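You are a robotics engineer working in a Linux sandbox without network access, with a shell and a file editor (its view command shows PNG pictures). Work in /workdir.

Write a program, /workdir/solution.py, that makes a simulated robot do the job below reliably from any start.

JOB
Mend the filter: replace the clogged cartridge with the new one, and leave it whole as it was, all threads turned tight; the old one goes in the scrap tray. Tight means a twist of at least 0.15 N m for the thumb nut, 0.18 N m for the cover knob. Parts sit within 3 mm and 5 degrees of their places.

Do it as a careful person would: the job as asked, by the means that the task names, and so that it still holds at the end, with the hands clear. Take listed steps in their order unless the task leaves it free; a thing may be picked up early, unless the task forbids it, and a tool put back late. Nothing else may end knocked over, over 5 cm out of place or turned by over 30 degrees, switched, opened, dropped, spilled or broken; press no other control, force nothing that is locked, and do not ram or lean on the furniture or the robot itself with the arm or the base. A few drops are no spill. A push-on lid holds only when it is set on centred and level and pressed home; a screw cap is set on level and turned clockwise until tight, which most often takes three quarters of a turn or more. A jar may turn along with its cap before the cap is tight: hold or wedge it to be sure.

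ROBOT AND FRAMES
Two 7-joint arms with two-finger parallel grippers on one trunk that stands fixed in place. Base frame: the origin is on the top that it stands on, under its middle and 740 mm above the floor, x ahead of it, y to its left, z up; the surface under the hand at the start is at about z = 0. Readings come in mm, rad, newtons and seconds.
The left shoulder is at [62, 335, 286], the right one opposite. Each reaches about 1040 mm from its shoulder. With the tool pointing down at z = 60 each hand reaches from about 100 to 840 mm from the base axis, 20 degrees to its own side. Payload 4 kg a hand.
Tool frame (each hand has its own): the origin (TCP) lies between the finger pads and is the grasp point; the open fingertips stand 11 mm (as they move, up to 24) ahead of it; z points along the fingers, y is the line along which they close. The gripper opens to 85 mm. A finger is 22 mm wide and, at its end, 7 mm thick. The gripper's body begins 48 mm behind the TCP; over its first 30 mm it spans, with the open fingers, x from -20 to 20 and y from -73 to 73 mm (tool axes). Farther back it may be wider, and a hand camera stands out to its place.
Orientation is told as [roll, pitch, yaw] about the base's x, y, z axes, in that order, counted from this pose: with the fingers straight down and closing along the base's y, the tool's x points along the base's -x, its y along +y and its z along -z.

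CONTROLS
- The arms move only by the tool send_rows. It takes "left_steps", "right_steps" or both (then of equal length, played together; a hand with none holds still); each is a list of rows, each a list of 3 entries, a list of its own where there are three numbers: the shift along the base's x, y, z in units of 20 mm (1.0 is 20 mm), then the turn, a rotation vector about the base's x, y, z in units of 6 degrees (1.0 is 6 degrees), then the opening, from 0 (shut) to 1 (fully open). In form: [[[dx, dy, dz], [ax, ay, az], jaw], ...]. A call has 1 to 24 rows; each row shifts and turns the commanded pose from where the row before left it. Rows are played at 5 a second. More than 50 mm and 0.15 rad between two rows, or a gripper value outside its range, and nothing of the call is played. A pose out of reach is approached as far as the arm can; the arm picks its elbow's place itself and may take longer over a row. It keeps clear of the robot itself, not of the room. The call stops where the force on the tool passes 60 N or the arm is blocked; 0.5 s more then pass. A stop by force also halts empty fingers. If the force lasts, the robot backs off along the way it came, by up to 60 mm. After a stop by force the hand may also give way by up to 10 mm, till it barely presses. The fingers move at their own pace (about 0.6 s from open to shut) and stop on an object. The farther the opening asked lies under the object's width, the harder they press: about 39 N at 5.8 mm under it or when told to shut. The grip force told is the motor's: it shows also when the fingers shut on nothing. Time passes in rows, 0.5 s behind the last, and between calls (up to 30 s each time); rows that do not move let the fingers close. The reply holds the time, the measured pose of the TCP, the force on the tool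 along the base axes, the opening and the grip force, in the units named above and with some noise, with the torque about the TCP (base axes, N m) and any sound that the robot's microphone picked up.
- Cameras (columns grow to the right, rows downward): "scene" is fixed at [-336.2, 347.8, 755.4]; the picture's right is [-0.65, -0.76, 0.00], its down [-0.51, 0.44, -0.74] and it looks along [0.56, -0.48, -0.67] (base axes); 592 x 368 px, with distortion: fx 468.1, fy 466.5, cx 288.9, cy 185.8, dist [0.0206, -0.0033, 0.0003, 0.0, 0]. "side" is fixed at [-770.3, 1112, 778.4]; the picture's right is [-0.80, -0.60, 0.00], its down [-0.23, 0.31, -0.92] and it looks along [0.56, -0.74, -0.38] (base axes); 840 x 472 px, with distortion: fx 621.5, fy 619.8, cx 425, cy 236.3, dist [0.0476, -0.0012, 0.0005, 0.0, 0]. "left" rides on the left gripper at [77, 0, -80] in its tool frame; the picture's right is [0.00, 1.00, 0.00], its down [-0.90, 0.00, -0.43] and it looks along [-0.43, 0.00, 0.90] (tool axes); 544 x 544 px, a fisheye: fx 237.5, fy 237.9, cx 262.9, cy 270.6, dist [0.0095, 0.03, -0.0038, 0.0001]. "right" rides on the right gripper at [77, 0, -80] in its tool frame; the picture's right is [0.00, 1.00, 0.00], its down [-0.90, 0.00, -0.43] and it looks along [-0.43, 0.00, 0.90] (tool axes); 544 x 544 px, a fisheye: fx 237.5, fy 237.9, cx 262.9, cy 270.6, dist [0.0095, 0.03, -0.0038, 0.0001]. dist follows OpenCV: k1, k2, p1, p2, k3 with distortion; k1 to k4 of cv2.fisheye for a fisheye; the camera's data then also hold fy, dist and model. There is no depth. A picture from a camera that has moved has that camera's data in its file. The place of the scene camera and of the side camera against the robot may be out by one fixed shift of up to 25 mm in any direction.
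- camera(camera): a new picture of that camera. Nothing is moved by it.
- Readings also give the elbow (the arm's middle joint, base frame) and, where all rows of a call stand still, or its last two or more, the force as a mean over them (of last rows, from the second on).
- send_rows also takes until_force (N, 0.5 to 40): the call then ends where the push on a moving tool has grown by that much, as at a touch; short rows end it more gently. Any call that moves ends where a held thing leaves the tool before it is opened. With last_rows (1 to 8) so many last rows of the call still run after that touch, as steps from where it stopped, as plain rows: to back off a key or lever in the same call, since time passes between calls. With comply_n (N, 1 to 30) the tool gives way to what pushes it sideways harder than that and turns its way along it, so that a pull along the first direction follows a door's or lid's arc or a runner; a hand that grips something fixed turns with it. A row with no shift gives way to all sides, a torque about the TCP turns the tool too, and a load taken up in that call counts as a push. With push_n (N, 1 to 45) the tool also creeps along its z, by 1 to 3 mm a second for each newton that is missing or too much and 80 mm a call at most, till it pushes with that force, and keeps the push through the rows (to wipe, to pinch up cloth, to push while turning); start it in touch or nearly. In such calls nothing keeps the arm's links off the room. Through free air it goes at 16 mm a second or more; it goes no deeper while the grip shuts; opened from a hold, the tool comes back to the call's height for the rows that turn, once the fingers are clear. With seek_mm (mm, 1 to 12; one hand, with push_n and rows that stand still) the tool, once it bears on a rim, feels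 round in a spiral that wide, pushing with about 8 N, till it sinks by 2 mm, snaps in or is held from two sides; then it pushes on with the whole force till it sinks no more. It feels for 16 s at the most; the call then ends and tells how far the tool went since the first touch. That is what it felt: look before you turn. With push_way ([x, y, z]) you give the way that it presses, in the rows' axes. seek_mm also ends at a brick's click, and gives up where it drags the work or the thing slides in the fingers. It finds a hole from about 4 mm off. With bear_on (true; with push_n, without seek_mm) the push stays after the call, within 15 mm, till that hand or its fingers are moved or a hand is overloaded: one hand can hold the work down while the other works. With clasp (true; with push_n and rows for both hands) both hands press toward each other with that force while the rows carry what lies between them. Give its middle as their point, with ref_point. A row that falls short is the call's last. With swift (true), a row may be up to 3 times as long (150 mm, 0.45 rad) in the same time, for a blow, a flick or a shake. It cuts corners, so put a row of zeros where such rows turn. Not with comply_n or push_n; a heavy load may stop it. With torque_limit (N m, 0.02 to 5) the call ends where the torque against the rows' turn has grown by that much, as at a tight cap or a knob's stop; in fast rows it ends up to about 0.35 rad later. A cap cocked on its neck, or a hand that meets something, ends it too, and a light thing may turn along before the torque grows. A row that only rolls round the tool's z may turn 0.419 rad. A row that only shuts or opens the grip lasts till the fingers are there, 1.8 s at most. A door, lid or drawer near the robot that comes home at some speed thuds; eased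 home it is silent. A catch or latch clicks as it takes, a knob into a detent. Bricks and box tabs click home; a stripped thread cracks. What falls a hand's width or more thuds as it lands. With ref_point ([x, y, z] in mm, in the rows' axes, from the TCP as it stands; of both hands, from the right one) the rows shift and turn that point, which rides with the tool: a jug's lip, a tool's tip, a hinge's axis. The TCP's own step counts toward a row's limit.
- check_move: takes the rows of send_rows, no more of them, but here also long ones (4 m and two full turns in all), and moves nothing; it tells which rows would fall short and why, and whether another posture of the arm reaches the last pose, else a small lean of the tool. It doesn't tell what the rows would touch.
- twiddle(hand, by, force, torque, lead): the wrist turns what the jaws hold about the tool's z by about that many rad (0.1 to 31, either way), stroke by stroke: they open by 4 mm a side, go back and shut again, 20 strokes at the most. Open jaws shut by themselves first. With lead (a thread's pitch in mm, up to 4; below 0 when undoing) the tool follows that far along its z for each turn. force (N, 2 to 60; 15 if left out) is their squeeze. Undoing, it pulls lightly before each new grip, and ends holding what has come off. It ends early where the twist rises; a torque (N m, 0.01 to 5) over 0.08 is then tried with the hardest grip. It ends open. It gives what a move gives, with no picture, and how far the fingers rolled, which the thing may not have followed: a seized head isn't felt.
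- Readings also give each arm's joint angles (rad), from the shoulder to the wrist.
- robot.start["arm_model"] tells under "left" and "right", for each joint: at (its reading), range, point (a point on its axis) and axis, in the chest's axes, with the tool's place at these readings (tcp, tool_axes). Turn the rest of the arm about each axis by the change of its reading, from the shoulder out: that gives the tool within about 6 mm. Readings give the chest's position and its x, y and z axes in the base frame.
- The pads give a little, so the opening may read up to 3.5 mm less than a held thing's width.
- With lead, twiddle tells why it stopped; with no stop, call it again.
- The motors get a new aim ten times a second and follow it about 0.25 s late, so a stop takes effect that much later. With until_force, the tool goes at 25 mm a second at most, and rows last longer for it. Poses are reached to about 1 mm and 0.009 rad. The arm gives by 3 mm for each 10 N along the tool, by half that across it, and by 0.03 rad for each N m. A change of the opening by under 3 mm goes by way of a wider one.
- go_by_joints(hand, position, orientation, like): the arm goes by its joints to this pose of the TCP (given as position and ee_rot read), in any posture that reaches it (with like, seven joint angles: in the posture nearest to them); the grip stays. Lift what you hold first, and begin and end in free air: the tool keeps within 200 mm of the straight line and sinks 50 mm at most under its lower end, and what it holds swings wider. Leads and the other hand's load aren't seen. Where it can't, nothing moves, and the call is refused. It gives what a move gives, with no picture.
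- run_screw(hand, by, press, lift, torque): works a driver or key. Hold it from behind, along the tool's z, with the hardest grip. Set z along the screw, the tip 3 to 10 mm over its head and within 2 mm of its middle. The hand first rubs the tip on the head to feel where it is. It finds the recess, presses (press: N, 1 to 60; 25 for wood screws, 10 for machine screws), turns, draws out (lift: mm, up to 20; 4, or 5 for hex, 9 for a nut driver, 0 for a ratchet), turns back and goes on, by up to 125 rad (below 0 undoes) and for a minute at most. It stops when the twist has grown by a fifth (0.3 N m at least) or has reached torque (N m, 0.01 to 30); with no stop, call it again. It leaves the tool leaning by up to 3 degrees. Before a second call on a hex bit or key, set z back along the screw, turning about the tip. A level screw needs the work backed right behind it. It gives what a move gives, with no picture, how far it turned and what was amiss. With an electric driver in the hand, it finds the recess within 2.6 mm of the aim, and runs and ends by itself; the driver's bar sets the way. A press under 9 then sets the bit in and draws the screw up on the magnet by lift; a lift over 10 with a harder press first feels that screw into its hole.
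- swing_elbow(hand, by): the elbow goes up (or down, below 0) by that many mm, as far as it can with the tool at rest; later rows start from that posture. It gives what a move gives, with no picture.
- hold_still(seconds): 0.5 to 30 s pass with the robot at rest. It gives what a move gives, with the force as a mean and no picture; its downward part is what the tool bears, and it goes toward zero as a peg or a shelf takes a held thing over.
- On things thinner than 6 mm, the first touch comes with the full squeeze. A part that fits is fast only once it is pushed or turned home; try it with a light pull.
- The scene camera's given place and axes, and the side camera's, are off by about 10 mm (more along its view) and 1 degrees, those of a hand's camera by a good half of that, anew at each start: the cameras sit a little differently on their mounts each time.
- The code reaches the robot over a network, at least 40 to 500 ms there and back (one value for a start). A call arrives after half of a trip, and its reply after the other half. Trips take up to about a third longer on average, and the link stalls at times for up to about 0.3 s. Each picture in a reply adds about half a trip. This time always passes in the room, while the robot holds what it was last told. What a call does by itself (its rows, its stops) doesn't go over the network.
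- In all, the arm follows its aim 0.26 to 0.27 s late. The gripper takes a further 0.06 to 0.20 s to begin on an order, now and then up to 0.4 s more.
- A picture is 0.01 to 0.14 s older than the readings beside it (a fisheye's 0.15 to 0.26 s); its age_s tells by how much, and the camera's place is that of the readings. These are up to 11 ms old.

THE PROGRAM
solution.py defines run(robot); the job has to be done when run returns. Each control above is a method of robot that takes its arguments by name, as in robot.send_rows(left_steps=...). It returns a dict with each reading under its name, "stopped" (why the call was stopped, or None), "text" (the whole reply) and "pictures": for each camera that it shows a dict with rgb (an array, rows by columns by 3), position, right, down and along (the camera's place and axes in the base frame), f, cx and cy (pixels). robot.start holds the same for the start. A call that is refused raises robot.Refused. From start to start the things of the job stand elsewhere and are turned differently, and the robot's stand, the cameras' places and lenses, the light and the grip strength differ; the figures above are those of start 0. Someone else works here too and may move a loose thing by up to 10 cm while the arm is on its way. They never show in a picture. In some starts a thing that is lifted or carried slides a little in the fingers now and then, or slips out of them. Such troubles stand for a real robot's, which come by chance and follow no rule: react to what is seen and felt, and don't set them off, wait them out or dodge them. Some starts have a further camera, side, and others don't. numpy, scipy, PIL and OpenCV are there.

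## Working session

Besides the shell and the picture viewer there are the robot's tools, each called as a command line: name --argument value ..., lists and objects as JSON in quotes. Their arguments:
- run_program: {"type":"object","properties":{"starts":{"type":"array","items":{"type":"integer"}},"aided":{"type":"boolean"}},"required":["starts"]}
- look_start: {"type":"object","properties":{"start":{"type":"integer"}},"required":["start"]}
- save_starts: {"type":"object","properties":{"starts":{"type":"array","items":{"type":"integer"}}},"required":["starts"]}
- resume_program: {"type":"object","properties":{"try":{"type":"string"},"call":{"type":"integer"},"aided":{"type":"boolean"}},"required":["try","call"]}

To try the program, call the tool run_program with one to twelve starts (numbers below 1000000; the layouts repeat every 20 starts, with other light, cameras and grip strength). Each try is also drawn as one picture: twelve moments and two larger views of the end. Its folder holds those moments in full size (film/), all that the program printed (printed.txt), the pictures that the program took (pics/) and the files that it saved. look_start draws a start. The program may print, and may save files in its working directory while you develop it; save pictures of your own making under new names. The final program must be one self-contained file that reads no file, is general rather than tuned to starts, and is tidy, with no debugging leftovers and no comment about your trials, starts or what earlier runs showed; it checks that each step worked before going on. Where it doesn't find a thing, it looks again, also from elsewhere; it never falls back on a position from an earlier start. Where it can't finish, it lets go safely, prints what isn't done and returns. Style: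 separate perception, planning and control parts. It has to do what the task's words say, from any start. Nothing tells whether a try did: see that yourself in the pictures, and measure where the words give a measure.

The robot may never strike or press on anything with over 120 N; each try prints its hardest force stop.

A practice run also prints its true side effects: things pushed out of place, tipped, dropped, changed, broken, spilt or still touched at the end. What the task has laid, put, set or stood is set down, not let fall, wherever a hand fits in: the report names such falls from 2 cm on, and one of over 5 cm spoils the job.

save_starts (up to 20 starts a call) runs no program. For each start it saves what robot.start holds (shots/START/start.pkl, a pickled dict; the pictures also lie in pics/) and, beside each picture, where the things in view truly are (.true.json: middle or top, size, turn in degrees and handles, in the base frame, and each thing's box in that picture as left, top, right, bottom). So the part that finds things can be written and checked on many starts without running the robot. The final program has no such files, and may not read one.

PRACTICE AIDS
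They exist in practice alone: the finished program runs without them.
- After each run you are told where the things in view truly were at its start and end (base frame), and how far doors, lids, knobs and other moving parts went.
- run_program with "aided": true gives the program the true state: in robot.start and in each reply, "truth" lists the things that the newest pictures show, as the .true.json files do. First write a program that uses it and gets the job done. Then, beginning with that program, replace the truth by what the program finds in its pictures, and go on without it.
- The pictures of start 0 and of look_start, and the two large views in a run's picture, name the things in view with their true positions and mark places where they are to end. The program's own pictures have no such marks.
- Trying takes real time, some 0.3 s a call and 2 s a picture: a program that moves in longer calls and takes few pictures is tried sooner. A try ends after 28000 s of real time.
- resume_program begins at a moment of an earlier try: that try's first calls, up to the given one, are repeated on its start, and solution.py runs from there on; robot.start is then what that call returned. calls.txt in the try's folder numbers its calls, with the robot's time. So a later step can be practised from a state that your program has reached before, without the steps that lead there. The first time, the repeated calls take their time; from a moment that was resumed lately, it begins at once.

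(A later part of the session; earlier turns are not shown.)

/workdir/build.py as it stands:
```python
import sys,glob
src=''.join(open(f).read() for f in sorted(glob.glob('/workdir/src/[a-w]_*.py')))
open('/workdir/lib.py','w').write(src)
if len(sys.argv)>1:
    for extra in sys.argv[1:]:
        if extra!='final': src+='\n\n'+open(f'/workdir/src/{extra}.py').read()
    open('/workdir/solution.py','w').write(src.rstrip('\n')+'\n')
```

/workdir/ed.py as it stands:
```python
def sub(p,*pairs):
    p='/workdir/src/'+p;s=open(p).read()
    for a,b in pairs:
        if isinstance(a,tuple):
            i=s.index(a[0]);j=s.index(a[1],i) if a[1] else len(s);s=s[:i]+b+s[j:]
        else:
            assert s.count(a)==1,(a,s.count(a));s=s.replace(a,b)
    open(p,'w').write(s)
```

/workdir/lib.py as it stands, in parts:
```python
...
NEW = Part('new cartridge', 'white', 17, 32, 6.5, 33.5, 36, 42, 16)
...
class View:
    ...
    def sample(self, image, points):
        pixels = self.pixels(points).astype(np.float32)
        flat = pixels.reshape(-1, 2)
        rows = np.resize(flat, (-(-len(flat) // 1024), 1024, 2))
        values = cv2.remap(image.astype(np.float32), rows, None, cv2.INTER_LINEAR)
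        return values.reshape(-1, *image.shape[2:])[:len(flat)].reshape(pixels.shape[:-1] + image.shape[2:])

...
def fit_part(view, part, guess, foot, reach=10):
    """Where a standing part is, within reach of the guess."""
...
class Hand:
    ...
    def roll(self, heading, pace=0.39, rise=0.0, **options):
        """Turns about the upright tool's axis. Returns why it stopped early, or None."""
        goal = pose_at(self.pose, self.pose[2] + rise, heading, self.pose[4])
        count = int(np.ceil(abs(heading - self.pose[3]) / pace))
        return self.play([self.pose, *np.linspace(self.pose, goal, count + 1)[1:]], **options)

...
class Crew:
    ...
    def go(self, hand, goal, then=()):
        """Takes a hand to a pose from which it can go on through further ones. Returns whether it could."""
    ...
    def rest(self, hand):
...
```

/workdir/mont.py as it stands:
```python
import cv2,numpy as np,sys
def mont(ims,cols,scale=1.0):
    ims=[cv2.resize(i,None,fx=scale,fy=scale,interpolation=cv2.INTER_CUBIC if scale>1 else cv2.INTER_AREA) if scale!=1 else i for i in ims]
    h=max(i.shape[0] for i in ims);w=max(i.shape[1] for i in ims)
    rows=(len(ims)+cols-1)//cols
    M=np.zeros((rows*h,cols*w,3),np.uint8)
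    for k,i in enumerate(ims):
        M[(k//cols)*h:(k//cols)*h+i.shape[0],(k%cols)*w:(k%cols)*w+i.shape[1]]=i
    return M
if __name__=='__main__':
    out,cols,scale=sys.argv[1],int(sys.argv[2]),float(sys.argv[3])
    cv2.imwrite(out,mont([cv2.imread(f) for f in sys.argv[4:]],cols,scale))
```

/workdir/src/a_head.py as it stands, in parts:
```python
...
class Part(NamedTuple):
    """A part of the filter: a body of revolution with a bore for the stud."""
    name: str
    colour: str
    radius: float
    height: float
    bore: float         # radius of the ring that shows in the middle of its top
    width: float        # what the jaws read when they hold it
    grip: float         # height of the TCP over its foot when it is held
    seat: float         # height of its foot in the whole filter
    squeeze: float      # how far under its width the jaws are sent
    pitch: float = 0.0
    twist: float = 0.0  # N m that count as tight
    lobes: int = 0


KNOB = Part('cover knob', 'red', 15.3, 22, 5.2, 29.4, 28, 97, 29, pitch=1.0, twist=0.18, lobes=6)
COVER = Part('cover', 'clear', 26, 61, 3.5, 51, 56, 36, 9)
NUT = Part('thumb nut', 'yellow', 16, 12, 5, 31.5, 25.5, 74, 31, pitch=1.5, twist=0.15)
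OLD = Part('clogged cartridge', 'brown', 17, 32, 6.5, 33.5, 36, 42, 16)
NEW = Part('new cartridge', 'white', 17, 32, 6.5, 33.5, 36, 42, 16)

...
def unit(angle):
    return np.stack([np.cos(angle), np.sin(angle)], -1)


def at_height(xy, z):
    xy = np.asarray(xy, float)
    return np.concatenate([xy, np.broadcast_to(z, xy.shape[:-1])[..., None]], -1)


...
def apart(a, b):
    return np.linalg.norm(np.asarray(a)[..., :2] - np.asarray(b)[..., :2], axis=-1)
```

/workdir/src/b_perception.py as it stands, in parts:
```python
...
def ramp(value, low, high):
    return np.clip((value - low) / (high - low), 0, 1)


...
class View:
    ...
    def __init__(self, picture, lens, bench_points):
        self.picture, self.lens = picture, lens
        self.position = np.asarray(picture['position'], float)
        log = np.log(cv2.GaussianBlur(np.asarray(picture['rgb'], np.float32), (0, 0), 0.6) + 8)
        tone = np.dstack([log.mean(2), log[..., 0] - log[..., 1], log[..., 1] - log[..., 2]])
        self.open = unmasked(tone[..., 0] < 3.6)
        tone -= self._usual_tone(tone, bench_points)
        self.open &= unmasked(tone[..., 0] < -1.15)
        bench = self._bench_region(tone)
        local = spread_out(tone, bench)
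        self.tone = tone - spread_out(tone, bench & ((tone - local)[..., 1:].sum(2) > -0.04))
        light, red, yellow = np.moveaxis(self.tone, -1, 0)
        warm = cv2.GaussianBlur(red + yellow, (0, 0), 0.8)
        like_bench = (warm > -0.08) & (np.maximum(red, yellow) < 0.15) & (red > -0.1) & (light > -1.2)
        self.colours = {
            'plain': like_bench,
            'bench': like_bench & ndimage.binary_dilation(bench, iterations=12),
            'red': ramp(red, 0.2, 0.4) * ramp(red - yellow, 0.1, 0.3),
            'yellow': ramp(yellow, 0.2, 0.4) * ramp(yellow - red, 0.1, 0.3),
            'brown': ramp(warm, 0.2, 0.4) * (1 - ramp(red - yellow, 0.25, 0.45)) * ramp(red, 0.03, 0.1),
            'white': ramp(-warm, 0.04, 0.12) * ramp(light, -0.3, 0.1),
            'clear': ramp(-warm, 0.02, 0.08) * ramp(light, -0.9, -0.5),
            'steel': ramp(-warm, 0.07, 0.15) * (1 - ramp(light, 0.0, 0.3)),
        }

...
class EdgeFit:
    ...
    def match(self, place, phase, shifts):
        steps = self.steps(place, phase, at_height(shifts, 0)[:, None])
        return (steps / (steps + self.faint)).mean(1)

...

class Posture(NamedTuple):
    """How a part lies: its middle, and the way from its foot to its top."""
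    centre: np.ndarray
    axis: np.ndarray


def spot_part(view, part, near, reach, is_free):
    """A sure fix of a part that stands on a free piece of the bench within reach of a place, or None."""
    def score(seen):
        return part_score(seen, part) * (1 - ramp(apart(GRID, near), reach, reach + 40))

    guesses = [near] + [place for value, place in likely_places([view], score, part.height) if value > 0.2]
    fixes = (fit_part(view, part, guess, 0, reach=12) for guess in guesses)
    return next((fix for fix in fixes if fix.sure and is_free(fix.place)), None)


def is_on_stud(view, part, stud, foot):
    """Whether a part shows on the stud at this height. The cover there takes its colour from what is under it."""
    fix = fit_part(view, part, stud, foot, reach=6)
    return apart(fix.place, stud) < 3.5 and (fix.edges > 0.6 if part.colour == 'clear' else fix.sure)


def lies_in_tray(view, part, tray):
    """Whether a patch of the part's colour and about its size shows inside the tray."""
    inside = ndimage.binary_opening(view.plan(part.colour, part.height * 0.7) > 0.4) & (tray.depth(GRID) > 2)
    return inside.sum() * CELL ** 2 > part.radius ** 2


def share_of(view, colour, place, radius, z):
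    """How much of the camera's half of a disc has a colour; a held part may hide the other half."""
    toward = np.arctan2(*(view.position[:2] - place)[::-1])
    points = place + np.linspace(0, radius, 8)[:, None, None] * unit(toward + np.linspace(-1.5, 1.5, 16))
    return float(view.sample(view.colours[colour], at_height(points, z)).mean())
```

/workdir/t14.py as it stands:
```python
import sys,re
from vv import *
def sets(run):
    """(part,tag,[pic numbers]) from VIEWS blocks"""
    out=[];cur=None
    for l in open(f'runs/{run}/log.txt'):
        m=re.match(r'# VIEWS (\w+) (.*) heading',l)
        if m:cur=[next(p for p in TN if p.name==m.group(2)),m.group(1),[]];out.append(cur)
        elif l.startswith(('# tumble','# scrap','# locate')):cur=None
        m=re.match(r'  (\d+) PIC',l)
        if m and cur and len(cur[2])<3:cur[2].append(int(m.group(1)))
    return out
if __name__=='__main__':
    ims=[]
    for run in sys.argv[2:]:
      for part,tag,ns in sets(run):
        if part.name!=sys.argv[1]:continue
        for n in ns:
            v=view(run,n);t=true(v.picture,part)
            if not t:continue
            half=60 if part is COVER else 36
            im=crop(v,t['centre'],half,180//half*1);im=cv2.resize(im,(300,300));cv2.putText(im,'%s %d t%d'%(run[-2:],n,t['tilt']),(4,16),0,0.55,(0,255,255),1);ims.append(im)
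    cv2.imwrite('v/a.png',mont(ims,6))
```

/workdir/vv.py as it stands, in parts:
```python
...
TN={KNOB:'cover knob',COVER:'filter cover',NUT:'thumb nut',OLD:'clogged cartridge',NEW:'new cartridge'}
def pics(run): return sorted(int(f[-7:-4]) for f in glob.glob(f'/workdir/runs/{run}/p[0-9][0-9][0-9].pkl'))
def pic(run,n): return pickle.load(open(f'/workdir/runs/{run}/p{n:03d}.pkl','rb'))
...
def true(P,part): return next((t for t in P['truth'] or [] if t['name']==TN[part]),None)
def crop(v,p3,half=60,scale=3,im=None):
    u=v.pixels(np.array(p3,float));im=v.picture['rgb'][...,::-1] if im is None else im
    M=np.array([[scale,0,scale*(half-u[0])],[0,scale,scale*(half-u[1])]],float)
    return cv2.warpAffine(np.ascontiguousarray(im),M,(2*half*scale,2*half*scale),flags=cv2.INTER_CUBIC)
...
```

```bash
cd /workdir && python3 - <<'E'
from ed import sub
sub('a_head.py',("    radius: float\n    height: float\n","    radius: float\n    sole: float         # radius of its foot\n    height: float\n"),
("'red', 15.3, 22,","'red', 15.3, 9, 22,"),("'clear', 26, 61,","'clear', 26, 29, 61,"),("'yellow', 16, 12,","'yellow', 16, 16, 12,"),
("'brown', 17, 32,","'brown', 17, 17, 32,"),("'white', 17, 32,","'white', 17, 17, 32,"))
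sub('b_perception.py',(('class Posture(','def spot_part('),'''class Posture(NamedTuple):
    """How a part lies: its middle, the way from its foot to its top, and how well the pictures bore that out."""
    centre: np.ndarray
    axis: np.ndarray
    match: float

    @property
    def upright(self):
        return self.axis[2] > 0.9


def silhouette_match(view, mask, points):
    """For each set of points, how much more of the mask lies just inside their outline than just outside."""
    ways = unit(np.arange(24) * np.pi / 12)
    pixels = view.pixels(points)
    outermost = np.take_along_axis(pixels, np.argmax(pixels @ ways.T, axis=1)[..., None], axis=1)
    steps = np.array([-6, -2, 2, 6])[:, None, None, None]
    columns, rows = np.moveaxis(outermost + steps * ways, -1, 0)
    values = ndimage.map_coordinates(mask, [rows, columns], order=1).mean(2)
    return np.array([0.4, 0.6, -0.6, -0.4]) @ values


def fit_posture(views, part, guess):
    """Finds how a part lies near a place, by breeding the postures whose outlines best fit it in the views."""
    pale = part.colour in ('white', 'clear')
    masks = [view.open * (view.colours['clear'] * ~view.colours['plain'] if pale else view.colours[part.colour])
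             for view in views]
    rims = np.concatenate([at_height(radius * unit(np.arange(20) * np.pi / 10), z - part.height / 2)
                           for radius, z in ((part.sole, 0), (part.radius, 8), (part.radius, part.height))])
    random = np.random.default_rng(0)
    trials = np.r_[guess, 0, 0, 0] + random.uniform(-1, 1, (4000, 5)) * [25, 25, 0, np.pi, np.pi]
    for spread in np.geomspace(1, 0.05, 24):
        turns = Rotation.from_rotvec(at_height(trials[:, 3:], 0)).as_matrix()
        points = rims @ turns.transpose(0, 2, 1)
        centres = at_height(trials[:, :2], np.abs(trials[:, 2]) - points[..., 2].min(1))
        matches = np.mean([silhouette_match(view, mask, points + centres[:, None])
                           for view, mask in zip(views, masks)], 0) - 0.004 * np.abs(trials[:, 2])
        best = np.argsort(-matches)[:60]
        trials = np.repeat(trials[best], 10, 0) + spread * random.normal(size=(600, 5)) * [4, 4, 3, 0.3, 0.3]
    return Posture(centres[best[0]], turns[best[0], :, 2], float(matches[best[0]]))


'''))
E
python3 build.py; cat > t16.py <<'E'
from t14 import *
import time
np.set_printoptions(precision=2,suppress=True)
rng=np.random.default_rng(1)
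for run in sys.argv[1:]:
    for part,tag,ns in sets(run):
        V=[view(run,n) for n in ns];t=true(V[-1].picture,part) if V else None
        if not t:continue
        t0=time.time();p=fit_posture(V,part,np.array(t['centre'][:2])+rng.uniform(-12,12,2))
        way=np.degrees(np.arctan2(p.axis[1],p.axis[0]))
        print(run[-2:],part.name[:9].ljust(9),len(V),'tilt %3d fit %3.0f'%(t['tilt'],np.degrees(np.arccos(p.axis[2]))),'way-yaw %4.0f'%((way-t['yaw']+180)%360-180),'err',np.round(p.centre-t['centre'],1),'m %.2f'%p.match,'%.1fs'%(time.time()-t0))
E
python3 t16.py 023_start64 023_start68 023_start70 023_start72 | sort -k2,3 -s
```

```text
72 cover     2 tilt  90 fit 154 way-yaw  -74 err [ 5.4  2.5 13. ] m 0.57 0.9s
64 cover     3 tilt   0 fit 173 way-yaw   62 err [-0.2  3.1  2.5] m 0.54 1.3s
64 cover     3 tilt  90 fit   2 way-yaw -124 err [ 0.7 -3.   5.6] m 0.54 1.6s
64 cover     3 tilt  90 fit   1 way-yaw  -22 err [ 0.8 -3.8  5. ] m 0.62 1.5s
68 cover     3 tilt   0 fit   1 way-yaw  108 err [-2.6 -1.6  0. ] m 0.62 1.3s
68 cover     3 tilt  90 fit  22 way-yaw  119 err [ 5.2 -1.7 13. ] m 0.54 1.4s
68 cover     3 tilt 180 fit 178 way-yaw  -73 err [-1.3 -0.8  0.8] m 0.70 1.3s
70 cover     3 tilt   0 fit   0 way-yaw -170 err [-0.8  0.4 -0.3] m 0.68 1.3s
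70 cover     3 tilt  90 fit  16 way-yaw  -95 err [ 0.   2.  11.5] m 0.55 1.2s
70 cover     3 tilt  90 fit 157 way-yaw   48 err [-3.3 -2.  12.3] m 0.52 1.2s
72 cover     3 tilt   0 fit   0 way-yaw  139 err [ 0.3  1.2 -0.3] m 0.92 1.3s
72 cover     3 tilt 180 fit 180 way-yaw  -70 err [-0.4 -0.4 -0.5] m 0.82 1.3s
64 cover kno 3 tilt   0 fit 143 way-yaw -156 err [ 2.2 -1.9  7.3] m 0.98 1.8s
68 cover kno 3 tilt   0 fit 141 way-yaw   80 err [-1.3 -2.9  7.3] m 0.98 1.2s
68 cover kno 3 tilt  90 fit  90 way-yaw  -86 err [-0.1 -1.3  0.3] m 0.98 1.2s
68 cover kno 3 tilt 180 fit 179 way-yaw  174 err [-0.2 -1.   0.3] m 0.96 1.2s
70 cover kno 3 tilt   0 fit 145 way-yaw -150 err [-0.1  2.9  7.6] m 0.98 1.2s
70 cover kno 3 tilt  90 fit  86 way-yaw    2 err [1.  0.5 0.5] m 0.99 1.4s
70 cover kno 3 tilt 180 fit 174 way-yaw -100 err [1.  0.7 1.5] m 0.97 1.1s
72 cover kno 3 tilt   0 fit 137 way-yaw  179 err [0.7 2.1 7.5] m 0.97 1.1s
64 new cartr 3 tilt   0 fit 180 way-yaw  -36 err [1.  1.1 1.4] m 0.94 1.3s
64 new cartr 3 tilt  90 fit  93 way-yaw   91 err [1.4 0.1 0.8] m 0.99 1.1s
64 new cartr 3 tilt 180 fit 174 way-yaw -178 err [0.9 0.6 3.3] m 0.95 1.2s
68 new cartr 3 tilt   0 fit 173 way-yaw   19 err [-1.  -0.5  2.8] m 0.93 1.2s
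68 new cartr 3 tilt  90 fit  97 way-yaw  -89 err [-0.7 -0.2  1.8] m 0.92 1.4s
68 new cartr 3 tilt 180 fit 173 way-yaw   81 err [-1.3 -0.3  4.3] m 0.90 1.2s
70 new cartr 3 tilt   0 fit 179 way-yaw -149 err [0.2 0.6 3.4] m 0.92 1.2s
70 new cartr 3 tilt  90 fit  80 way-yaw  -90 err [-0.   1.2  2.5] m 1.00 1.3s
70 new cartr 3 tilt 180 fit 171 way-yaw -169 err [0.5 1.4 3. ] m 0.95 1.5s
72 new cartr 3 tilt   0 fit 177 way-yaw -167 err [-0.9  0.5  1.2] m 0.94 1.3s
72 new cartr 3 tilt  90 fit  93 way-yaw  -92 err [0.  0.7 1.8] m 1.00 1.3s
72 new cartr 3 tilt 180 fit 178 way-yaw -130 err [-0.4  0.8  1.3] m 0.94 1.4s
64 thumb nut 3 tilt   0 fit 176 way-yaw  163 err [0.6 0.  1.1] m 1.00 1.1s
64 thumb nut 3 tilt  90 fit  90 way-yaw   90 err [0.9 0.1 0. ] m 1.00 1.3s
64 thumb nut 3 tilt 180 fit 178 way-yaw  -33 err [0.7 0.3 0.5] m 1.00 1.4s
68 thumb nut 3 tilt   0 fit 179 way-yaw   66 err [-0.3 -0.7  0.2] m 1.00 1.2s
70 thumb nut 3 tilt   0 fit 174 way-yaw   65 err [0.8 1.1 1.7] m 0.98 1.2s
72 thumb nut 3 tilt   0 fit 179 way-yaw   39 err [-0.7  1.   0.2] m 1.00 1.7s
```

```bash
cd /workdir && python3 - <<'E'
from ed import sub
sub('b_perception.py',(('def silhouette_match(','def spot_part('),'''def silhouette_match(view, mask, points):
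    """For each set of points, how much more of the mask lies just inside their outline than just outside."""
    ways = unit(np.arange(24) * np.pi / 12)
    pixels = view.pixels(points)
    outermost = np.take_along_axis(pixels, np.argmax(pixels @ ways.T, axis=1)[..., None], axis=1)
    steps = np.array([1, 2.5, 5, -1, -2.5, -5])[:, None, None, None]
    columns, rows = np.moveaxis(outermost + steps * ways, -1, 0)
    return -np.mean(np.sign(steps[..., 0]) * ndimage.map_coordinates(mask, [rows, columns], order=1), (0, 2)) * 2


def fit_lean(views, masks, part, guess, lean):
    """The posture near a place whose outline best fits the masks, for a part that rests with this lean."""
    rims = np.concatenate([at_height(radius * unit(np.arange(20) * np.pi / 10), z - part.height / 2)
                           for radius, z in ((part.sole, 0), (part.radius, 8), (part.radius, part.height))])
    rims = Rotation.from_euler('y', lean).apply(rims)
    height, best = -rims[:, 2].min(), np.r_[guess, 0]
    for reach, count, step in ((24, 12, 4), (4, 1, 2), (2, 1, 1), (1, 1, 0.5)):
        shifts, turns = np.arange(-reach, reach + 0.1, step), np.arange(-count, count + 1) * step * np.pi / 48
        trials = best + np.array(list(product(shifts, shifts, turns if np.sin(lean) > 0.1 else [0])))
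        points = rims @ Rotation.from_euler('z', -trials[:, 2:]).as_matrix() + at_height(trials[:, None, :2], height)
        matches = np.mean([silhouette_match(view, mask, points) for view, mask in zip(views, masks)], 0)
        best = trials[np.argmax(matches)]
    return Posture(at_height(best[:2], height), best[2], lean, float(matches.max()))


def fit_posture(views, part, guess):
    """Finds in which of its resting postures a part lies near a place."""
    pale = part.colour in ('white', 'clear')
    masks = [view.open * (view.colours['clear'] * ~view.colours['plain'] if pale else view.colours[part.colour])
             for view in views]
    leans = [0, np.pi / 2] + [np.pi] * (part.sole != part.radius) + [0.96] * (part.sole < part.radius)
    return [fit_lean(views, masks, part, guess, lean) for lean in leans]


'''),
(('class Posture(','def silhouette_match('),'''class Posture(NamedTuple):
    """How a part lies: its middle, which way and how far its top leans, and how well the pictures bore that out."""
    centre: np.ndarray
    way: float
    lean: float
    match: float


'''))
E
python3 build.py; cat > t16.py <<'E'
from t14 import *
import time,os
np.set_printoptions(precision=2,suppress=True)
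rng=np.random.default_rng(1)
for run in sys.argv[1:]:
    for part,tag,ns in sets(run):
        V=[view(run,n) for n in ns];t=true(V[-1].picture,part) if V else None
        if not t or os.environ.get('P',part.name)!=part.name:continue
        if 'R' in os.environ:part=part._replace(**eval(os.environ['R']))
        t0=time.time();ps=fit_posture(V,part,np.array(t['centre'][:2])+rng.uniform(-12,12,2));p=max(ps,key=lambda p:p.match)
        print(run[-2:],part.name[:9].ljust(9),len(V),'tilt %3d fit %3.0f'%(t['tilt'],np.degrees(p.lean)),'way-yaw %4.0f'%((np.degrees(p.way)-t['yaw']+180)%360-180),'err',np.round(p.centre-t['centre'],1),'m',np.array([q.match for q in ps]),'%.1fs'%(time.time()-t0))
E
python3 t16.py 023_start64 023_start68 023_start70 023_start72 | sort -k2,3 -s
```

```text
72 cover     2 tilt  90 fit  90 way-yaw   90 err [-0.9  0.6  3. ] m [0.41 0.58 0.39] 0.3s
64 cover     3 tilt   0 fit   0 way-yaw  131 err [ 2.7  1.7 -0.5] m [0.52 0.38 0.39] 0.5s
64 cover     3 tilt  90 fit  90 way-yaw  -89 err [ 0.1 -0.1  3. ] m [0.43 0.47 0.34] 0.6s
64 cover     3 tilt  90 fit   0 way-yaw  -65 err [ 0.4 -3.6  4.5] m [0.52 0.46 0.4 ] 0.6s
68 cover     3 tilt   0 fit   0 way-yaw   79 err [-2.  -1.9 -0.5] m [0.5  0.37 0.39] 0.5s
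68 cover     3 tilt  90 fit  90 way-yaw  153 err [ 10.7 -14.    3. ] m [0.42 0.42 0.34] 0.4s
68 cover     3 tilt 180 fit 180 way-yaw  -66 err [-1.5 -2.3 -0.5] m [0.53 0.3  0.59] 0.4s
70 cover     3 tilt   0 fit   0 way-yaw   50 err [-1.4  1.3 -0.5] m [0.59 0.35 0.41] 0.5s
70 cover     3 tilt  90 fit  90 way-yaw  -90 err [0.1 1.  3. ] m [0.46 0.46 0.38] 0.4s
70 cover     3 tilt  90 fit   0 way-yaw  -91 err [ 0.5 -4.8  4.5] m [0.45 0.43 0.35] 0.4s
72 cover     3 tilt   0 fit   0 way-yaw  107 err [ 0.8  1.1 -0.5] m [0.76 0.42 0.42] 0.5s
72 cover     3 tilt 180 fit   0 way-yaw  155 err [-0.5  2.6 -0.5] m [0.73 0.31 0.71] 0.4s
64 cover kno 3 tilt   0 fit   0 way-yaw   75 err [ 0.8 -0.2  0. ] m [0.85 0.85 0.6  0.84] 1.3s
68 cover kno 3 tilt   0 fit  90 way-yaw   33 err [-2.5 -1.8  4.3] m [0.87 0.88 0.63 0.83] 0.9s
68 cover kno 3 tilt  90 fit  90 way-yaw  -86 err [-0.4 -1.   0.3] m [0.67 0.9  0.57 0.8 ] 0.9s
68 cover kno 3 tilt 180 fit 180 way-yaw  125 err [-0.4 -0.6  0. ] m [0.62 0.69 0.85 0.67] 0.8s
70 cover kno 3 tilt   0 fit   0 way-yaw  -92 err [0.9 1.  0. ] m [0.87 0.86 0.61 0.84] 0.8s
70 cover kno 3 tilt  90 fit  90 way-yaw   -0 err [0.7 0.2 0.3] m [0.64 0.91 0.53 0.68] 0.8s
70 cover kno 3 tilt 180 fit 180 way-yaw  -31 err [0.7 0.2 0. ] m [0.68 0.73 0.85 0.75] 0.8s
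72 cover kno 3 tilt   0 fit  90 way-yaw -134 err [-0.9  3.7  4.3] m [0.83 0.86 0.55 0.83] 0.8s
64 new cartr 3 tilt   0 fit   0 way-yaw -108 err [1.5 0.8 0. ] m [0.81 0.57] 0.5s
64 new cartr 3 tilt  90 fit  90 way-yaw   90 err [ 1.  -0.3  0. ] m [0.66 0.91] 0.5s
64 new cartr 3 tilt 180 fit   0 way-yaw   83 err [1.4 0.8 0. ] m [0.78 0.57] 0.5s
68 new cartr 3 tilt   0 fit   0 way-yaw -107 err [-1.5 -0.4  0. ] m [0.75 0.54] 0.6s
68 new cartr 3 tilt  90 fit  90 way-yaw   91 err [-0.6 -0.7  0. ] m [0.57 0.76] 0.4s
68 new cartr 3 tilt 180 fit   0 way-yaw  -71 err [-1.1 -0.2  0. ] m [0.67 0.55] 0.4s
70 new cartr 3 tilt   0 fit   0 way-yaw -175 err [0.3 0.1 0. ] m [0.74 0.56] 0.4s
70 new cartr 3 tilt  90 fit  90 way-yaw   92 err [-0.4  1.2  0. ] m [0.63 0.92] 0.4s
70 new cartr 3 tilt 180 fit   0 way-yaw    2 err [-0.1  1.4  0. ] m [0.76 0.54] 0.4s
72 new cartr 3 tilt   0 fit   0 way-yaw  -36 err [-1.   0.3  0. ] m [0.8  0.55] 0.5s
72 new cartr 3 tilt  90 fit  90 way-yaw  -94 err [0.1 0.8 1. ] m [0.64 0.93] 0.4s
72 new cartr 3 tilt 180 fit   0 way-yaw   45 err [-0.3  0.3  0. ] m [0.77 0.62] 0.4s
64 thumb nut 3 tilt   0 fit   0 way-yaw -136 err [ 0.3 -0.1  0. ] m [0.94 0.55] 0.4s
64 thumb nut 3 tilt  90 fit  90 way-yaw   92 err [0.7 0.2 0. ] m [0.39 0.94] 0.4s
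64 thumb nut 3 tilt 180 fit   0 way-yaw   84 err [0.9 0.3 0. ] m [0.93 0.54] 0.6s
68 thumb nut 3 tilt   0 fit   0 way-yaw  -19 err [-0.5 -1.   0. ] m [0.93 0.53] 0.5s
70 thumb nut 3 tilt   0 fit   0 way-yaw  -25 err [0.5 1.3 0. ] m [0.83 0.53] 0.5s
72 thumb nut 3 tilt   0 fit   0 way-yaw  -57 err [-0.4  1.1  0. ] m [0.93 0.61] 0.5s
```

```bash
cd /workdir && python3 - <<'E'
from ed import sub
sub('b_perception.py',(('def silhouette_match(','def fit_lean('),'''def silhouette_match(view, mask, points):
    """For each set of points, how much more of the mask lies just inside their outline than just outside."""
    angles = np.arange(24) * np.pi / 12
    pixels = view.pixels(points)
    corners = np.take_along_axis(pixels, np.argmax(pixels @ unit(angles).T, axis=1)[..., None], axis=1)
    sides = np.roll(corners, -1, axis=1) - corners
    steps = np.array([-1, -2.5, -5, 1, 2.5, 5])
    probes = corners + sides / 2 + steps[:, None, None, None] * unit(angles + np.pi / 24)
    values = ndimage.map_coordinates(mask, [probes[..., 1], probes[..., 0]], order=1)
    return np.average(values[:3].mean(0) - values[3:].mean(0), axis=1, weights=np.linalg.norm(sides, axis=2) + 0.1)


'''))
E
python3 build.py; for R in "dict(radius=25,sole=27)" "dict(radius=24,sole=26.5)"; do echo $R; R=$R P=cover python3 t16.py 023_start64 023_start68 023_start70 023_start72; done;  for R in "dict(radius=15.3)" "dict(radius=16.2)"; do echo $R; R=$R P="cover knob" python3 t16.py 023_start64 023_start68 023_start70 023_start72; done
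```

```text
dict(radius=25,sole=27)
64 cover     3 tilt   0 fit   0 way-yaw  131 err [ 1.3 -0.7 -0.5] m [0.84 0.5  0.63] 0.8s
64 cover     3 tilt  90 fit  90 way-yaw   88 err [ 1.5 -0.2  1. ] m [0.46 0.88 0.38] 0.4s
64 cover     3 tilt  90 fit  90 way-yaw   91 err [1.  0.2 1. ] m [0.61 0.81 0.49] 0.5s
68 cover     3 tilt   0 fit   0 way-yaw   79 err [-0.1 -1.2 -0.5] m [0.8  0.43 0.58] 0.5s
68 cover     3 tilt  90 fit  90 way-yaw  -87 err [ 0.2 -1.3  1. ] m [0.35 0.83 0.34] 0.4s
68 cover     3 tilt 180 fit 180 way-yaw  -66 err [-0.4 -1.6 -0.5] m [0.58 0.5  0.83] 0.5s
70 cover     3 tilt   0 fit   0 way-yaw   50 err [ 1.4  0.9 -0.5] m [0.91 0.47 0.65] 0.6s
70 cover     3 tilt  90 fit  90 way-yaw   88 err [0.8 0.9 1. ] m [0.4  0.86 0.38] 0.5s
70 cover     3 tilt  90 fit  90 way-yaw   85 err [1.2 1.2 1. ] m [0.38 0.89 0.37] 0.4s
72 cover     3 tilt   0 fit   0 way-yaw  107 err [ 0.4  1.3 -0.5] m [0.94 0.46 0.63] 0.7s
72 cover     2 tilt  90 fit  90 way-yaw   94 err [-1.  -0.3  1. ] m [0.33 0.89 0.32] 0.4s
72 cover     3 tilt 180 fit 180 way-yaw  155 err [ 0.1  1.  -0.5] m [0.73 0.48 0.86] 0.6s
dict(radius=24,sole=26.5)
64 cover     3 tilt   0 fit   0 way-yaw  131 err [ 1.3 -0.7 -0.5] m [0.91 0.49 0.61] 0.7s
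64 cover     3 tilt  90 fit  90 way-yaw  -89 err [ 2.5 -0.2  0.5] m [0.42 0.87 0.4 ] 0.4s
64 cover     3 tilt  90 fit  90 way-yaw  -93 err [ 2.  -0.3  0.5] m [0.59 0.85 0.48] 0.5s
68 cover     3 tilt   0 fit   0 way-yaw   79 err [-0.1 -0.7 -0.5] m [0.88 0.5  0.62] 0.7s
68 cover     3 tilt  90 fit  90 way-yaw  -93 err [ 0.2 -0.8  0.5] m [0.36 0.86 0.33] 0.4s
68 cover     3 tilt 180 fit 180 way-yaw  -66 err [-0.4 -1.1 -0.5] m [0.52 0.47 0.78] 0.6s
70 cover     3 tilt   0 fit   0 way-yaw   50 err [ 1.4  0.9 -0.5] m [0.95 0.51 0.66] 0.5s
70 cover     3 tilt  90 fit  90 way-yaw  -84 err [2.3 0.4 0.5] m [0.37 0.83 0.37] 0.5s
70 cover     3 tilt  90 fit  90 way-yaw   91 err [0.7 0.7 0.5] m [0.4  0.94 0.36] 0.4s
72 cover     3 tilt   0 fit   0 way-yaw  107 err [ 0.4  1.8 -0.5] m [0.81 0.45 0.61] 0.5s
72 cover     2 tilt  90 fit  90 way-yaw   88 err [ 0.5 -0.8  0.5] m [0.35 0.81 0.32] 0.3s
72 cover     3 tilt 180 fit 180 way-yaw  155 err [-0.4  1.  -0.5] m [0.61 0.43 0.73] 0.5s
dict(radius=15.3)
64 cover kno 3 tilt   0 fit   0 way-yaw   75 err [ 0.3 -0.7  0. ] m [0.82 0.68 0.59 0.75] 0.9s
68 cover kno 3 tilt   0 fit   0 way-yaw    5 err [-1.  -0.7  0. ] m [0.81 0.65 0.61 0.74] 0.8s
68 cover kno 3 tilt  90 fit  90 way-yaw  -84 err [-0.5 -1.8  0.3] m [0.68 0.78 0.56 0.72] 0.7s
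68 cover kno 3 tilt 180 fit 180 way-yaw  125 err [-0.1 -0.7  0. ] m [0.64 0.62 0.84 0.7 ] 0.8s
70 cover kno 3 tilt   0 fit   0 way-yaw  -92 err [0.7 0.7 0. ] m [0.82 0.67 0.61 0.77] 1.1s
70 cover kno 3 tilt  90 fit  90 way-yaw   -8 err [0.1 0.9 0.3] m [0.65 0.75 0.54 0.65] 0.8s
70 cover kno 3 tilt 180 fit 180 way-yaw  -31 err [1.4 0.4 0. ] m [0.69 0.63 0.82 0.72] 0.8s
72 cover kno 3 tilt   0 fit   0 way-yaw  -57 err [-0.7  0.4  0. ] m [0.81 0.62 0.57 0.72] 0.8s
dict(radius=16.2)
64 cover kno 3 tilt   0 fit   0 way-yaw   75 err [ 0.8 -0.2  0. ] m [0.87 0.71 0.65 0.82] 1.4s
68 cover kno 3 tilt   0 fit   0 way-yaw    5 err [-0.5 -0.7  0. ] m [0.85 0.7  0.64 0.79] 1.2s
68 cover kno 3 tilt  90 fit  90 way-yaw  -99 err [-1.  -1.3  1.2] m [0.63 0.78 0.57 0.73] 1.0s
68 cover kno 3 tilt 180 fit 180 way-yaw  125 err [-0.1 -1.2  0. ] m [0.63 0.6  0.85 0.67] 1.0s
70 cover kno 3 tilt   0 fit   0 way-yaw  -92 err [0.7 0.7 0. ] m [0.87 0.71 0.66 0.81] 1.3s
70 cover kno 3 tilt  90 fit  90 way-yaw  -10 err [ 1.1 -0.6  1.2] m [0.61 0.8  0.55 0.65] 1.3s
70 cover kno 3 tilt 180 fit 180 way-yaw  -31 err [0.9 0.4 0. ] m [0.69 0.62 0.88 0.72] 0.9s
72 cover kno 3 tilt   0 fit   0 way-yaw  -57 err [-0.7  0.4  0. ] m [0.86 0.69 0.59 0.8 ] 1.2s
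```

```bash
cd /workdir
python3 - <<'E'
from ed import sub
sub('a_head.py',("'clear', 26, 29, 61,","'clear', 26, 27, 61,"))
sub('b_perception.py',(('def silhouette_match(','def spot_part('),'''def rims_of(part):
    """Points on the rims of a standing part, from its middle."""
    body = 24.5 if part.colour == 'clear' else part.radius + 0.15 * part.lobes
    return np.concatenate([at_height(radius * unit(np.arange(20) * np.pi / 10), z - part.height / 2)
                           for radius, z in ((part.sole, 0), (body, 8), (body, part.height))])


def silhouette_match(view, part, points):
    """For each set of points, how much more of the part's colour lies just inside their outline than outside."""
    angles = np.arange(24) * np.pi / 12
    pixels = view.pixels(points)
    corners = np.take_along_axis(pixels, np.argmax(pixels @ unit(angles).T, axis=1)[..., None], axis=1)
    sides = np.roll(corners, -1, axis=1) - corners
    steps = np.array([-1, -2.5, -5, 1, 2.5, 5])
    probes = corners + sides / 2 + steps[:, None, None, None] * unit(angles + np.pi / 24)
    mask = view.open * view.colours['pale' if part.colour in ('white', 'clear') else part.colour]
    values = ndimage.map_coordinates(mask, [probes[..., 1], probes[..., 0]], order=1)
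    return np.average(values[:3].mean(0) - values[3:].mean(0), axis=1, weights=np.linalg.norm(sides, axis=2) + 0.1)


def fit_lean(views, part, guess, lean):
    """The posture near a place that best fits the views, for a part that rests with this lean."""
    rims = Rotation.from_euler('y', lean).apply(rims_of(part))
    height, best = -rims[:, 2].min(), np.r_[guess, 0]
    for reach, count, step in ((24, 12, 4), (4, 1, 2), (2, 1, 1), (1, 1, 0.5)):
        shifts, turns = np.arange(-reach, reach + 0.1, step), np.arange(-count, count + 1) * step * np.pi / 48
        trials = best + np.array(list(product(shifts, shifts, turns if np.sin(lean) > 0.1 else [0])))
        points = rims @ Rotation.from_euler('z', -trials[:, 2:]).as_matrix() + at_height(trials[:, None, :2], height)
        matches = np.mean([silhouette_match(view, part, points) for view in views], 0)
        best = trials[np.argmax(matches)]
    return Posture(at_height(best[:2], height), best[2], lean, float(matches.max()))


def fit_posture(views, part, guess):
    """Finds in which of its resting postures a part lies near a place."""
    leans = [0, np.pi / 2] + [np.pi] * (part.sole != part.radius) + [0.96] * (part.sole < part.radius)
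    return [fit_lean(views, part, guess, lean) for lean in leans]


'''),
("            'steel':","            'pale': ramp(-warm, 0.02, 0.08) * ramp(light, -0.9, -0.5) * ~like_bench,\n            'steel':"))
E
python3 build.py; cat > t17.py <<'E'
"""upright silhouette match at all logged spot/locate fits"""
from vv import *
import re,sys
from multiprocessing import Pool
def one(run):
    out=[];n=None;cache={}
    for l in open(f'runs/{run}/log.txt'):
        m=re.match(r'  (\d+) PIC',l)
        if m:n=int(m.group(1))
        m=re.match(r'   fit (.*) foot 0.0 at ([-\d.]+),([-\d.]+) .* e ([\d.]+) c ([\d.]+) (UNSURE)?',l)
        if m and not m.group(6):
            part=next(p for p in TN if p.name==m.group(1));xy=np.array([float(m.group(2)),float(m.group(3))])
            if n not in cache:cache={n:view(run,n)}
            v=cache[n];t=true(v.picture,part)
            s=silhouette_match(v,part,(rims_of(part)+np.r_[xy,part.height/2])[None])[0]
            good=bool(t and apart(t['centre'],xy)<4 and t['tilt']%180<5)
            out.append((part.name,good,s,float(m.group(4)),float(m.group(5)),run,n,t and t['tilt'],np.linalg.norm(v.position-np.r_[xy,part.height])))
    return out
if __name__=='__main__':
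    runs=[r[5:] for p in sys.argv[1:] for r in sorted(glob.glob(f'runs/{p}*'))]
    with Pool(2) as P:R=sum(P.map(one,runs),[])
    pickle.dump(R,open('v/t17.pkl','wb'))
    for name in sorted({r[0] for r in R}):
        g=sorted([r for r in R if r[0]==name and r[1]],key=lambda r:r[2]);b=sorted([r for r in R if r[0]==name and not r[1]],key=lambda r:-r[2])
        print(name,'good',len(g),'pct',np.round(np.percentile([r[2] for r in g],[0,2,10,50]),2),'worst',[(round(r[2],2),r[5][1:3]+r[5][-2:],r[6],int(r[8])) for r in g[:5]])
        print('   bad',len(b),[(round(r[2],2),r[3],r[4],r[7]) for r in b[:14]])
E
OMP_NUM_THREADS=1 python3 t17.py 021 022 023 | sed 's/np.float64//g'
```

```text
clogged cartridge good 6 pct [0.68 0.69 0.74 0.85] worst [((0.68), '2262', 263, 173), ((0.8), '2149', 254, 213), ((0.82), '2262', 260, 214), ((0.87), '2262', 257, 173), ((0.89), '2149', 257, 171)]
   bad 0 []
cover good 82 pct [0.44 0.46 0.59 0.88] worst [((0.44), '2152', 155, 163), ((0.45), '2152', 433, 166), ((0.47), '2252', 160, 166), ((0.48), '2252', 365, 164), ((0.49), '2152', 399, 164)]
   bad 12 [((0.8), 0.53, 1.0, 90), ((0.65), 0.47, 0.61, 180), ((0.65), 0.47, 0.61, 180), ((0.62), 0.52, 0.96, 90), ((0.6), 0.43, 1.0, 90), ((0.58), 0.43, 1.0, 90), ((0.24), 0.56, 0.6, None), ((0.08), 0.47, 0.89, 90), ((-0.03), 0.49, 0.77, 90), ((-0.05), 0.51, 1.0, 90), ((-0.08), 0.54, 0.55, 90), ((-0.14), 0.67, 0.58, 90)]
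cover knob good 80 pct [0.38 0.79 0.81 0.85] worst [((0.38), '2368', 303, 174), ((0.79), '2152', 462, 173), ((0.79), '2258', 145, 182), ((0.8), '2258', 400, 175), ((0.8), '2258', 388, 174)]
   bad 5 [((0.73), 0.66, 0.92, 55), ((0.48), 0.61, 0.9, 90), ((0.46), 0.57, 0.97, 90), ((0.4), 0.57, 0.88, 90), ((0.33), 0.67, 0.81, 180)]
new cartridge good 91 pct [0.4  0.44 0.55 0.69] worst [((0.4), '2148', 268, 174), ((0.43), '2147', 269, 177), ((0.44), '2149', 299, 171), ((0.5), '2372', 396, 167), ((0.51), '2149', 287, 171)]
   bad 7 [((0.84), 0.77, 1.0, None), ((0.73), 0.42, 1.0, 90), ((0.71), 0.51, 0.76, 90), ((0.7), 0.44, 1.0, 90), ((0.66), 0.77, 1.0, None), ((0.61), 0.76, 1.0, None), ((-0.01), 0.49, 0.72, 90)]
thumb nut good 100 pct [0.72 0.74 0.77 0.82] worst [((0.72), '2364', 465, 183), ((0.74), '2259', 286, 181), ((0.74), '2156', 233, 180), ((0.75), '2154', 341, 181), ((0.75), '2157', 242, 179)]
   bad 156 [((0.89), 0.8, 1.0, None), ((0.84), 0.82, 1.0, None), ((0.82), 0.82, 1.0, None), ((0.82), 0.82, 1.0, None), ((0.81), 0.82, 1.0, None), ((0.81), 0.82, 1.0, None), ((0.59), 0.64, 1.0, None), ((0.58), 0.65, 1.0, None), ((0.58), 0.66, 1.0, None), ((0.58), 0.68, 1.0, None), ((0.58), 0.65, 1.0, None), ((0.55), 0.65, 0.94, None), ((0.55), 0.62, 0.88, None), ((0.54), 0.63, 0.89, None)]
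```

```bash
cd /workdir && python3 lv.py 023_start68 690 730 a | cut -c1-170 | awk '!/check NO/ || n++<2' | head -60; python3 - <<'E'
import pickle
R=pickle.load(open('/workdir/v/t17.pkl','rb'))
print([(r[0][:4],r[5],r[6],round(r[2],2)) for r in R if r[7] is None and r[0]!='thumb nut'])
E
```

```text
690 t1032 R move<go 4 p 324.4,55.4,95.6 y-2.174 F 0.3,-0.1,-0.1 Tz 0.01 w 56.0
691 PIC right
fit NUT foot 0.0 at 331.0,61.4 d 5.8,5.0 ph 60 e 0.52 c 0.42 UNSURE
693 t1034 R move<go 4 p 323.7,55.3,131.3 y-2.174 F -0.3,-0.4,0.6 Tz -0.03 w 56.0
694 PIC right
fit NUT foot 0.0 at 325.9,56.4 d 0.7,-0.0 ph 60 e 0.53 c 0.56
696 t1037 R move<go 4 p 324.5,56.0,95.3 y-2.174 F 0.0,-0.1,-0.6 Tz 0.0 w 56.0
697 PIC right
fit NUT foot 0.0 at 330.7,60.7 d 4.8,4.3 ph 60 e 0.52 c 0.44 UNSURE
699 t1039 R move<go 4 p 325.7,57.2,131.7 y-2.174 F -0.2,-0.2,-0.0 Tz 0.01 w 56.0
700 PIC right
fit NUT foot 0.0 at 324.9,56.5 d -1.0,0.1 ph 60 e 0.51 c 0.61
702 t1042 R move<go 4 p 324.2,57.3,95.5 y-2.174 F -0.1,0.2,-0.3 Tz 0.02 w 56.0
703 PIC right
fit NUT foot 0.0 at 331.0,61.1 d 6.2,4.6 ph 60 e 0.53 c 0.44 UNSURE
705 t1044 R move<go 4 p 325.3,55.8,131.2 y-2.174 F 0.0,-0.1,0.3 Tz 0.03 w 56.0
706 PIC right
fit NUT foot 0.0 at 322.3,55.5 d -2.6,-1.0 ph 60 e 0.51 c 0.62
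708 t1047 R move<go 4 p 322.4,54.7,94.8 y-2.174 F 0.5,-0.0,-0.5 Tz -0.02 w 56.0
709 PIC right
fit NUT foot 0.0 at 324.9,56.3 d 2.7,0.9 ph 60 e 0.53 c 0.62
710 t1048 R move<close_on 1 p 325.0,55.1,70.0 y-2.166 F -0.2,0.9,0.5 Tz -0.01 w 56.0
711 t1052 R feel<close_on 13 uf=4.0 p 325.6,56.6,24.9 y-2.166 F -0.2,-0.4,0.2 Tz 0.0 w 56.0
712 t1053 R set_jaws<grip 1 p 325.6,56.6,25.0 y-2.166 F 0.5,-0.1,-0.0 Tz 0.01 w 12.3
713 t1054 R set_jaws<release 1 p 325.6,56.6,24.9 y-2.166 F 0.1,-0.2,0.1 Tz -0.01 w 55.5
714 t1055 R move<close_on 2 p 324.5,58.8,95.3 y-2.166 F -0.8,-0.1,0.0 Tz 0.01 w 55.5
716 t1057 R move<go 4 p 322.2,56.6,131.1 y-2.166 F -0.4,0.5,0.5 Tz -0.04 w 55.5
717 PIC right
fit NUT foot 0.0 at 327.8,56.6 d 5.6,1.1 e 0.51 c 0.51
719 t1060 R move<go 4 p 325.6,57.4,96.0 y-2.175 F 0.1,-0.0,-0.3 Tz 0.02 w 55.5
720 PIC right
fit NUT foot 0.0 at 329.8,57.9 d 2.0,1.3 ph 60 e 0.52 c 0.55
721 t1061 R move<close_on 1 p 327.6,59.2,70.3 y-2.177 F -0.4,0.1,-0.3 Tz -0.02 w 55.5
722 t1064 R feel<close_on 13 uf=4.0 p 329.7,58.2,24.2 y-2.175 F 0.9,-0.1,0.5 Tz -0.01 w 55.5
723 t1066 R set_jaws<grip 1 p 329.8,58.3,24.6 y-2.175 F -0.0,-0.0,0.1 Tz -0.01 w 12.0
724 t1067 R set_jaws<release 1 p 329.8,58.3,24.6 y-2.175 F 0.3,-0.0,-0.1 Tz 0.03 w 55.8
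725 t1068 R move<close_on 2 p 329.0,57.4,92.7 y-2.175 F 0.0,0.1,-0.6 Tz 0.03 w 55.8
# !!! TROUBLE the NUT was lost
# recover
726 t1069 R set_jaws<release 1 p 329.3,57.4,93.2 y-2.175 F 0.1,-0.1,0.1 Tz -0.03 w 72.0
727 t1075 R feel<back_off 24 uf=10 p 330.4,58.1,183.8 y-2.176 F -0.4,0.0,0.4 Tz 0.03 w 72.0
# find NUT [327.85  56.57]
# search NUT [327.85  56.57]
729 t1077 R move<go 4 p 328.3,56.6,134.5 y-2.180 F -0.3,0.0,-0.3 Tz -0.03 w 72.0
730 PIC right
fit NUT foot 0.0 at 338.0,54.2 d 10.1,-2.4 e 0.53 c 0.45 UNSURE
fit NUT foot 0.0 at 337.9,54.1 d 5.9,-9.9 e 0.53 c 0.45 UNSURE
[('new ', '023_start70', 523, np.float64(0.84)), ('new ', '023_start70', 530, np.float64(0.66)), ('cove', '023_start70', 533, np.float64(0.24)), ('new ', '023_start70', 533, np.float64(0.61))]
```

```bash
cd /workdir && python3 - <<'E'
from vv import *
ims=[]
for run,n in (('022_start60',None),):
    ns=pics(run)
    for n in ns:
        P=pic(run,n)
        if n in (ns[2],ns[22],ns[27]):
            v=view(run,n);im=crop(v,[190,-70,10],130,2).copy();u0=v.pixels(np.array([190,-70,10.]))
            for r,z,c in ((72,0,(0,255,0)),(40,36,(255,0,255))):
                for a in np.arange(0,6.28,.1):
                    u=(v.pixels(np.r_[np.array([190,-70])+r*unit(a),z])-u0+130)*2;cv2.circle(im,tuple(int(x) for x in u),1,c,-1)
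            ims.append(im)
cv2.imwrite('v/a.png',mont(ims,3))
E
```

```text
(no output)
```

View /workdir/v/a.png

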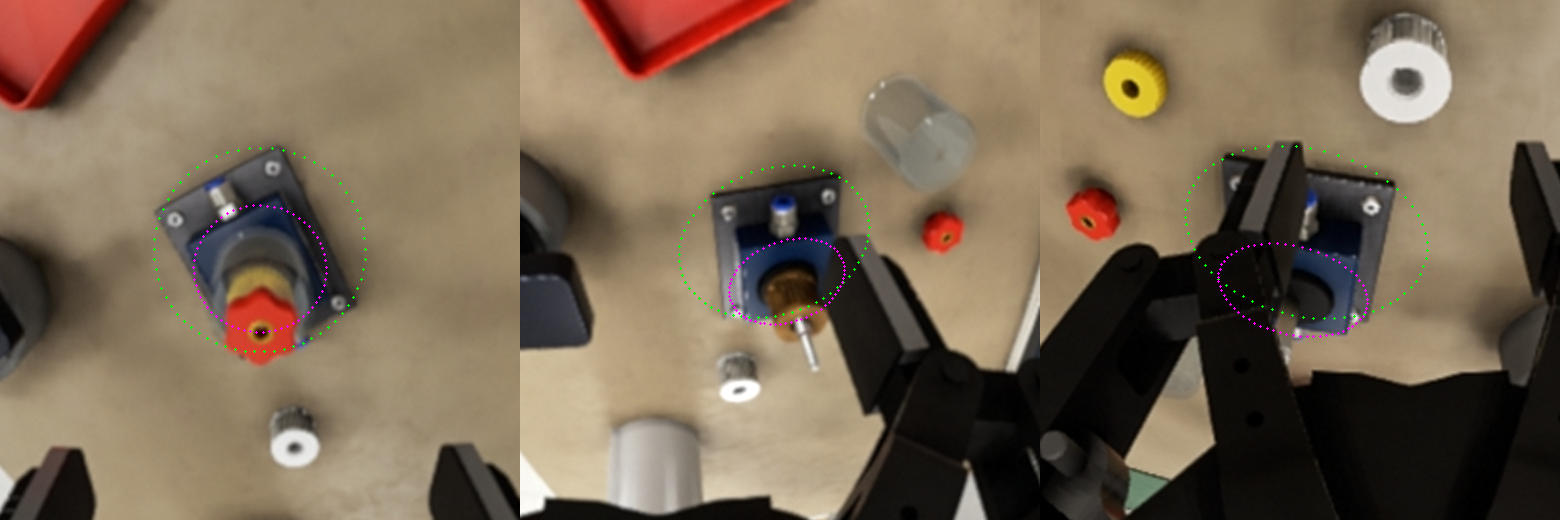

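```bash
cd /workdir && cat > t18.py <<'E'
from t14 import *
R=pickle.load(open('v/t17.pkl','rb'))
items=[(r[5],r[6],0) for r in R if r[0]=='new cartridge' and r[1] and r[5][:3]!='023'][::2]
for run in ['023_start64','023_start68','023_start70','023_start72']:
    items+=[(run,n,tag=='inverted') for p,tag,ns in sets(run) if p is NEW and tag!='lying' for n in ns]
out={0:[],1:[]}
for run,n,inv in items:
    v=view(run,n);t=true(v.picture,NEW);f=fit_part(v,NEW,t['centre'],0,4)
    ring=lambda r:v.sample(v.tone,at_height(f.place+r*unit(np.arange(16)*np.pi/8),32)).mean(0)
    d=ring(2)-ring(12);out[int(inv)].append((run[1:3]+run[-2:],round(float(d[0]),2),round(float(d[1]+d[2]),2)))
for k in out:print(k,' '.join('%s:%s/%s'%x for x in sorted(out[k],key=lambda x:x[1])))
E
python3 t18.py
```

```text
0 2149:-2.23/0.53 2154:-2.17/0.26 2155:-2.08/0.45 2155:-1.97/0.38 2154:-1.87/0.41 2154:-1.7/0.35 2148:-1.6/0.33 2260:-1.55/0.3 2152:-1.5/0.42 2149:-1.47/0.12 2150:-1.47/0.05 2155:-1.4/0.19 2155:-1.3/0.18 2255:-1.3/0.16 2364:-1.28/0.07 2370:-1.27/0.04 2147:-1.26/0.14 2149:-1.25/0.19 2152:-1.21/0.19 2372:-1.21/0.02 2370:-1.2/0.04 2364:-1.16/0.08 2151:-1.14/0.15 2156:-1.14/0.07 2147:-1.08/0.11 2148:-1.06/0.05 2372:-1.06/0.02 2260:-1.04/0.09 2372:-1.04/0.02 2255:-1.0/0.04 2147:-0.98/0.17 2252:-0.98/0.14 2258:-0.98/0.03 2370:-0.98/0.02 2364:-0.97/0.06 2368:-0.97/0.09 2255:-0.94/0.03 2153:-0.92/0.07 2368:-0.92/0.08 2155:-0.86/0.01 2262:-0.86/0.03 2261:-0.84/0.11 2158:-0.82/0.03 2368:-0.79/0.07 2157:-0.76/-0.03 2259:-0.68/0.02 2263:-0.64/0.07
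1 2372:-2.19/0.35 2372:-1.92/0.26 2372:-1.91/0.26 2368:-1.84/0.44 2368:-1.78/0.43 2370:-1.77/0.33 2364:-1.73/0.4 2370:-1.66/0.28 2364:-1.64/0.33 2364:-1.36/0.22 2368:-1.32/0.23 2370:-1.23/0.18
```

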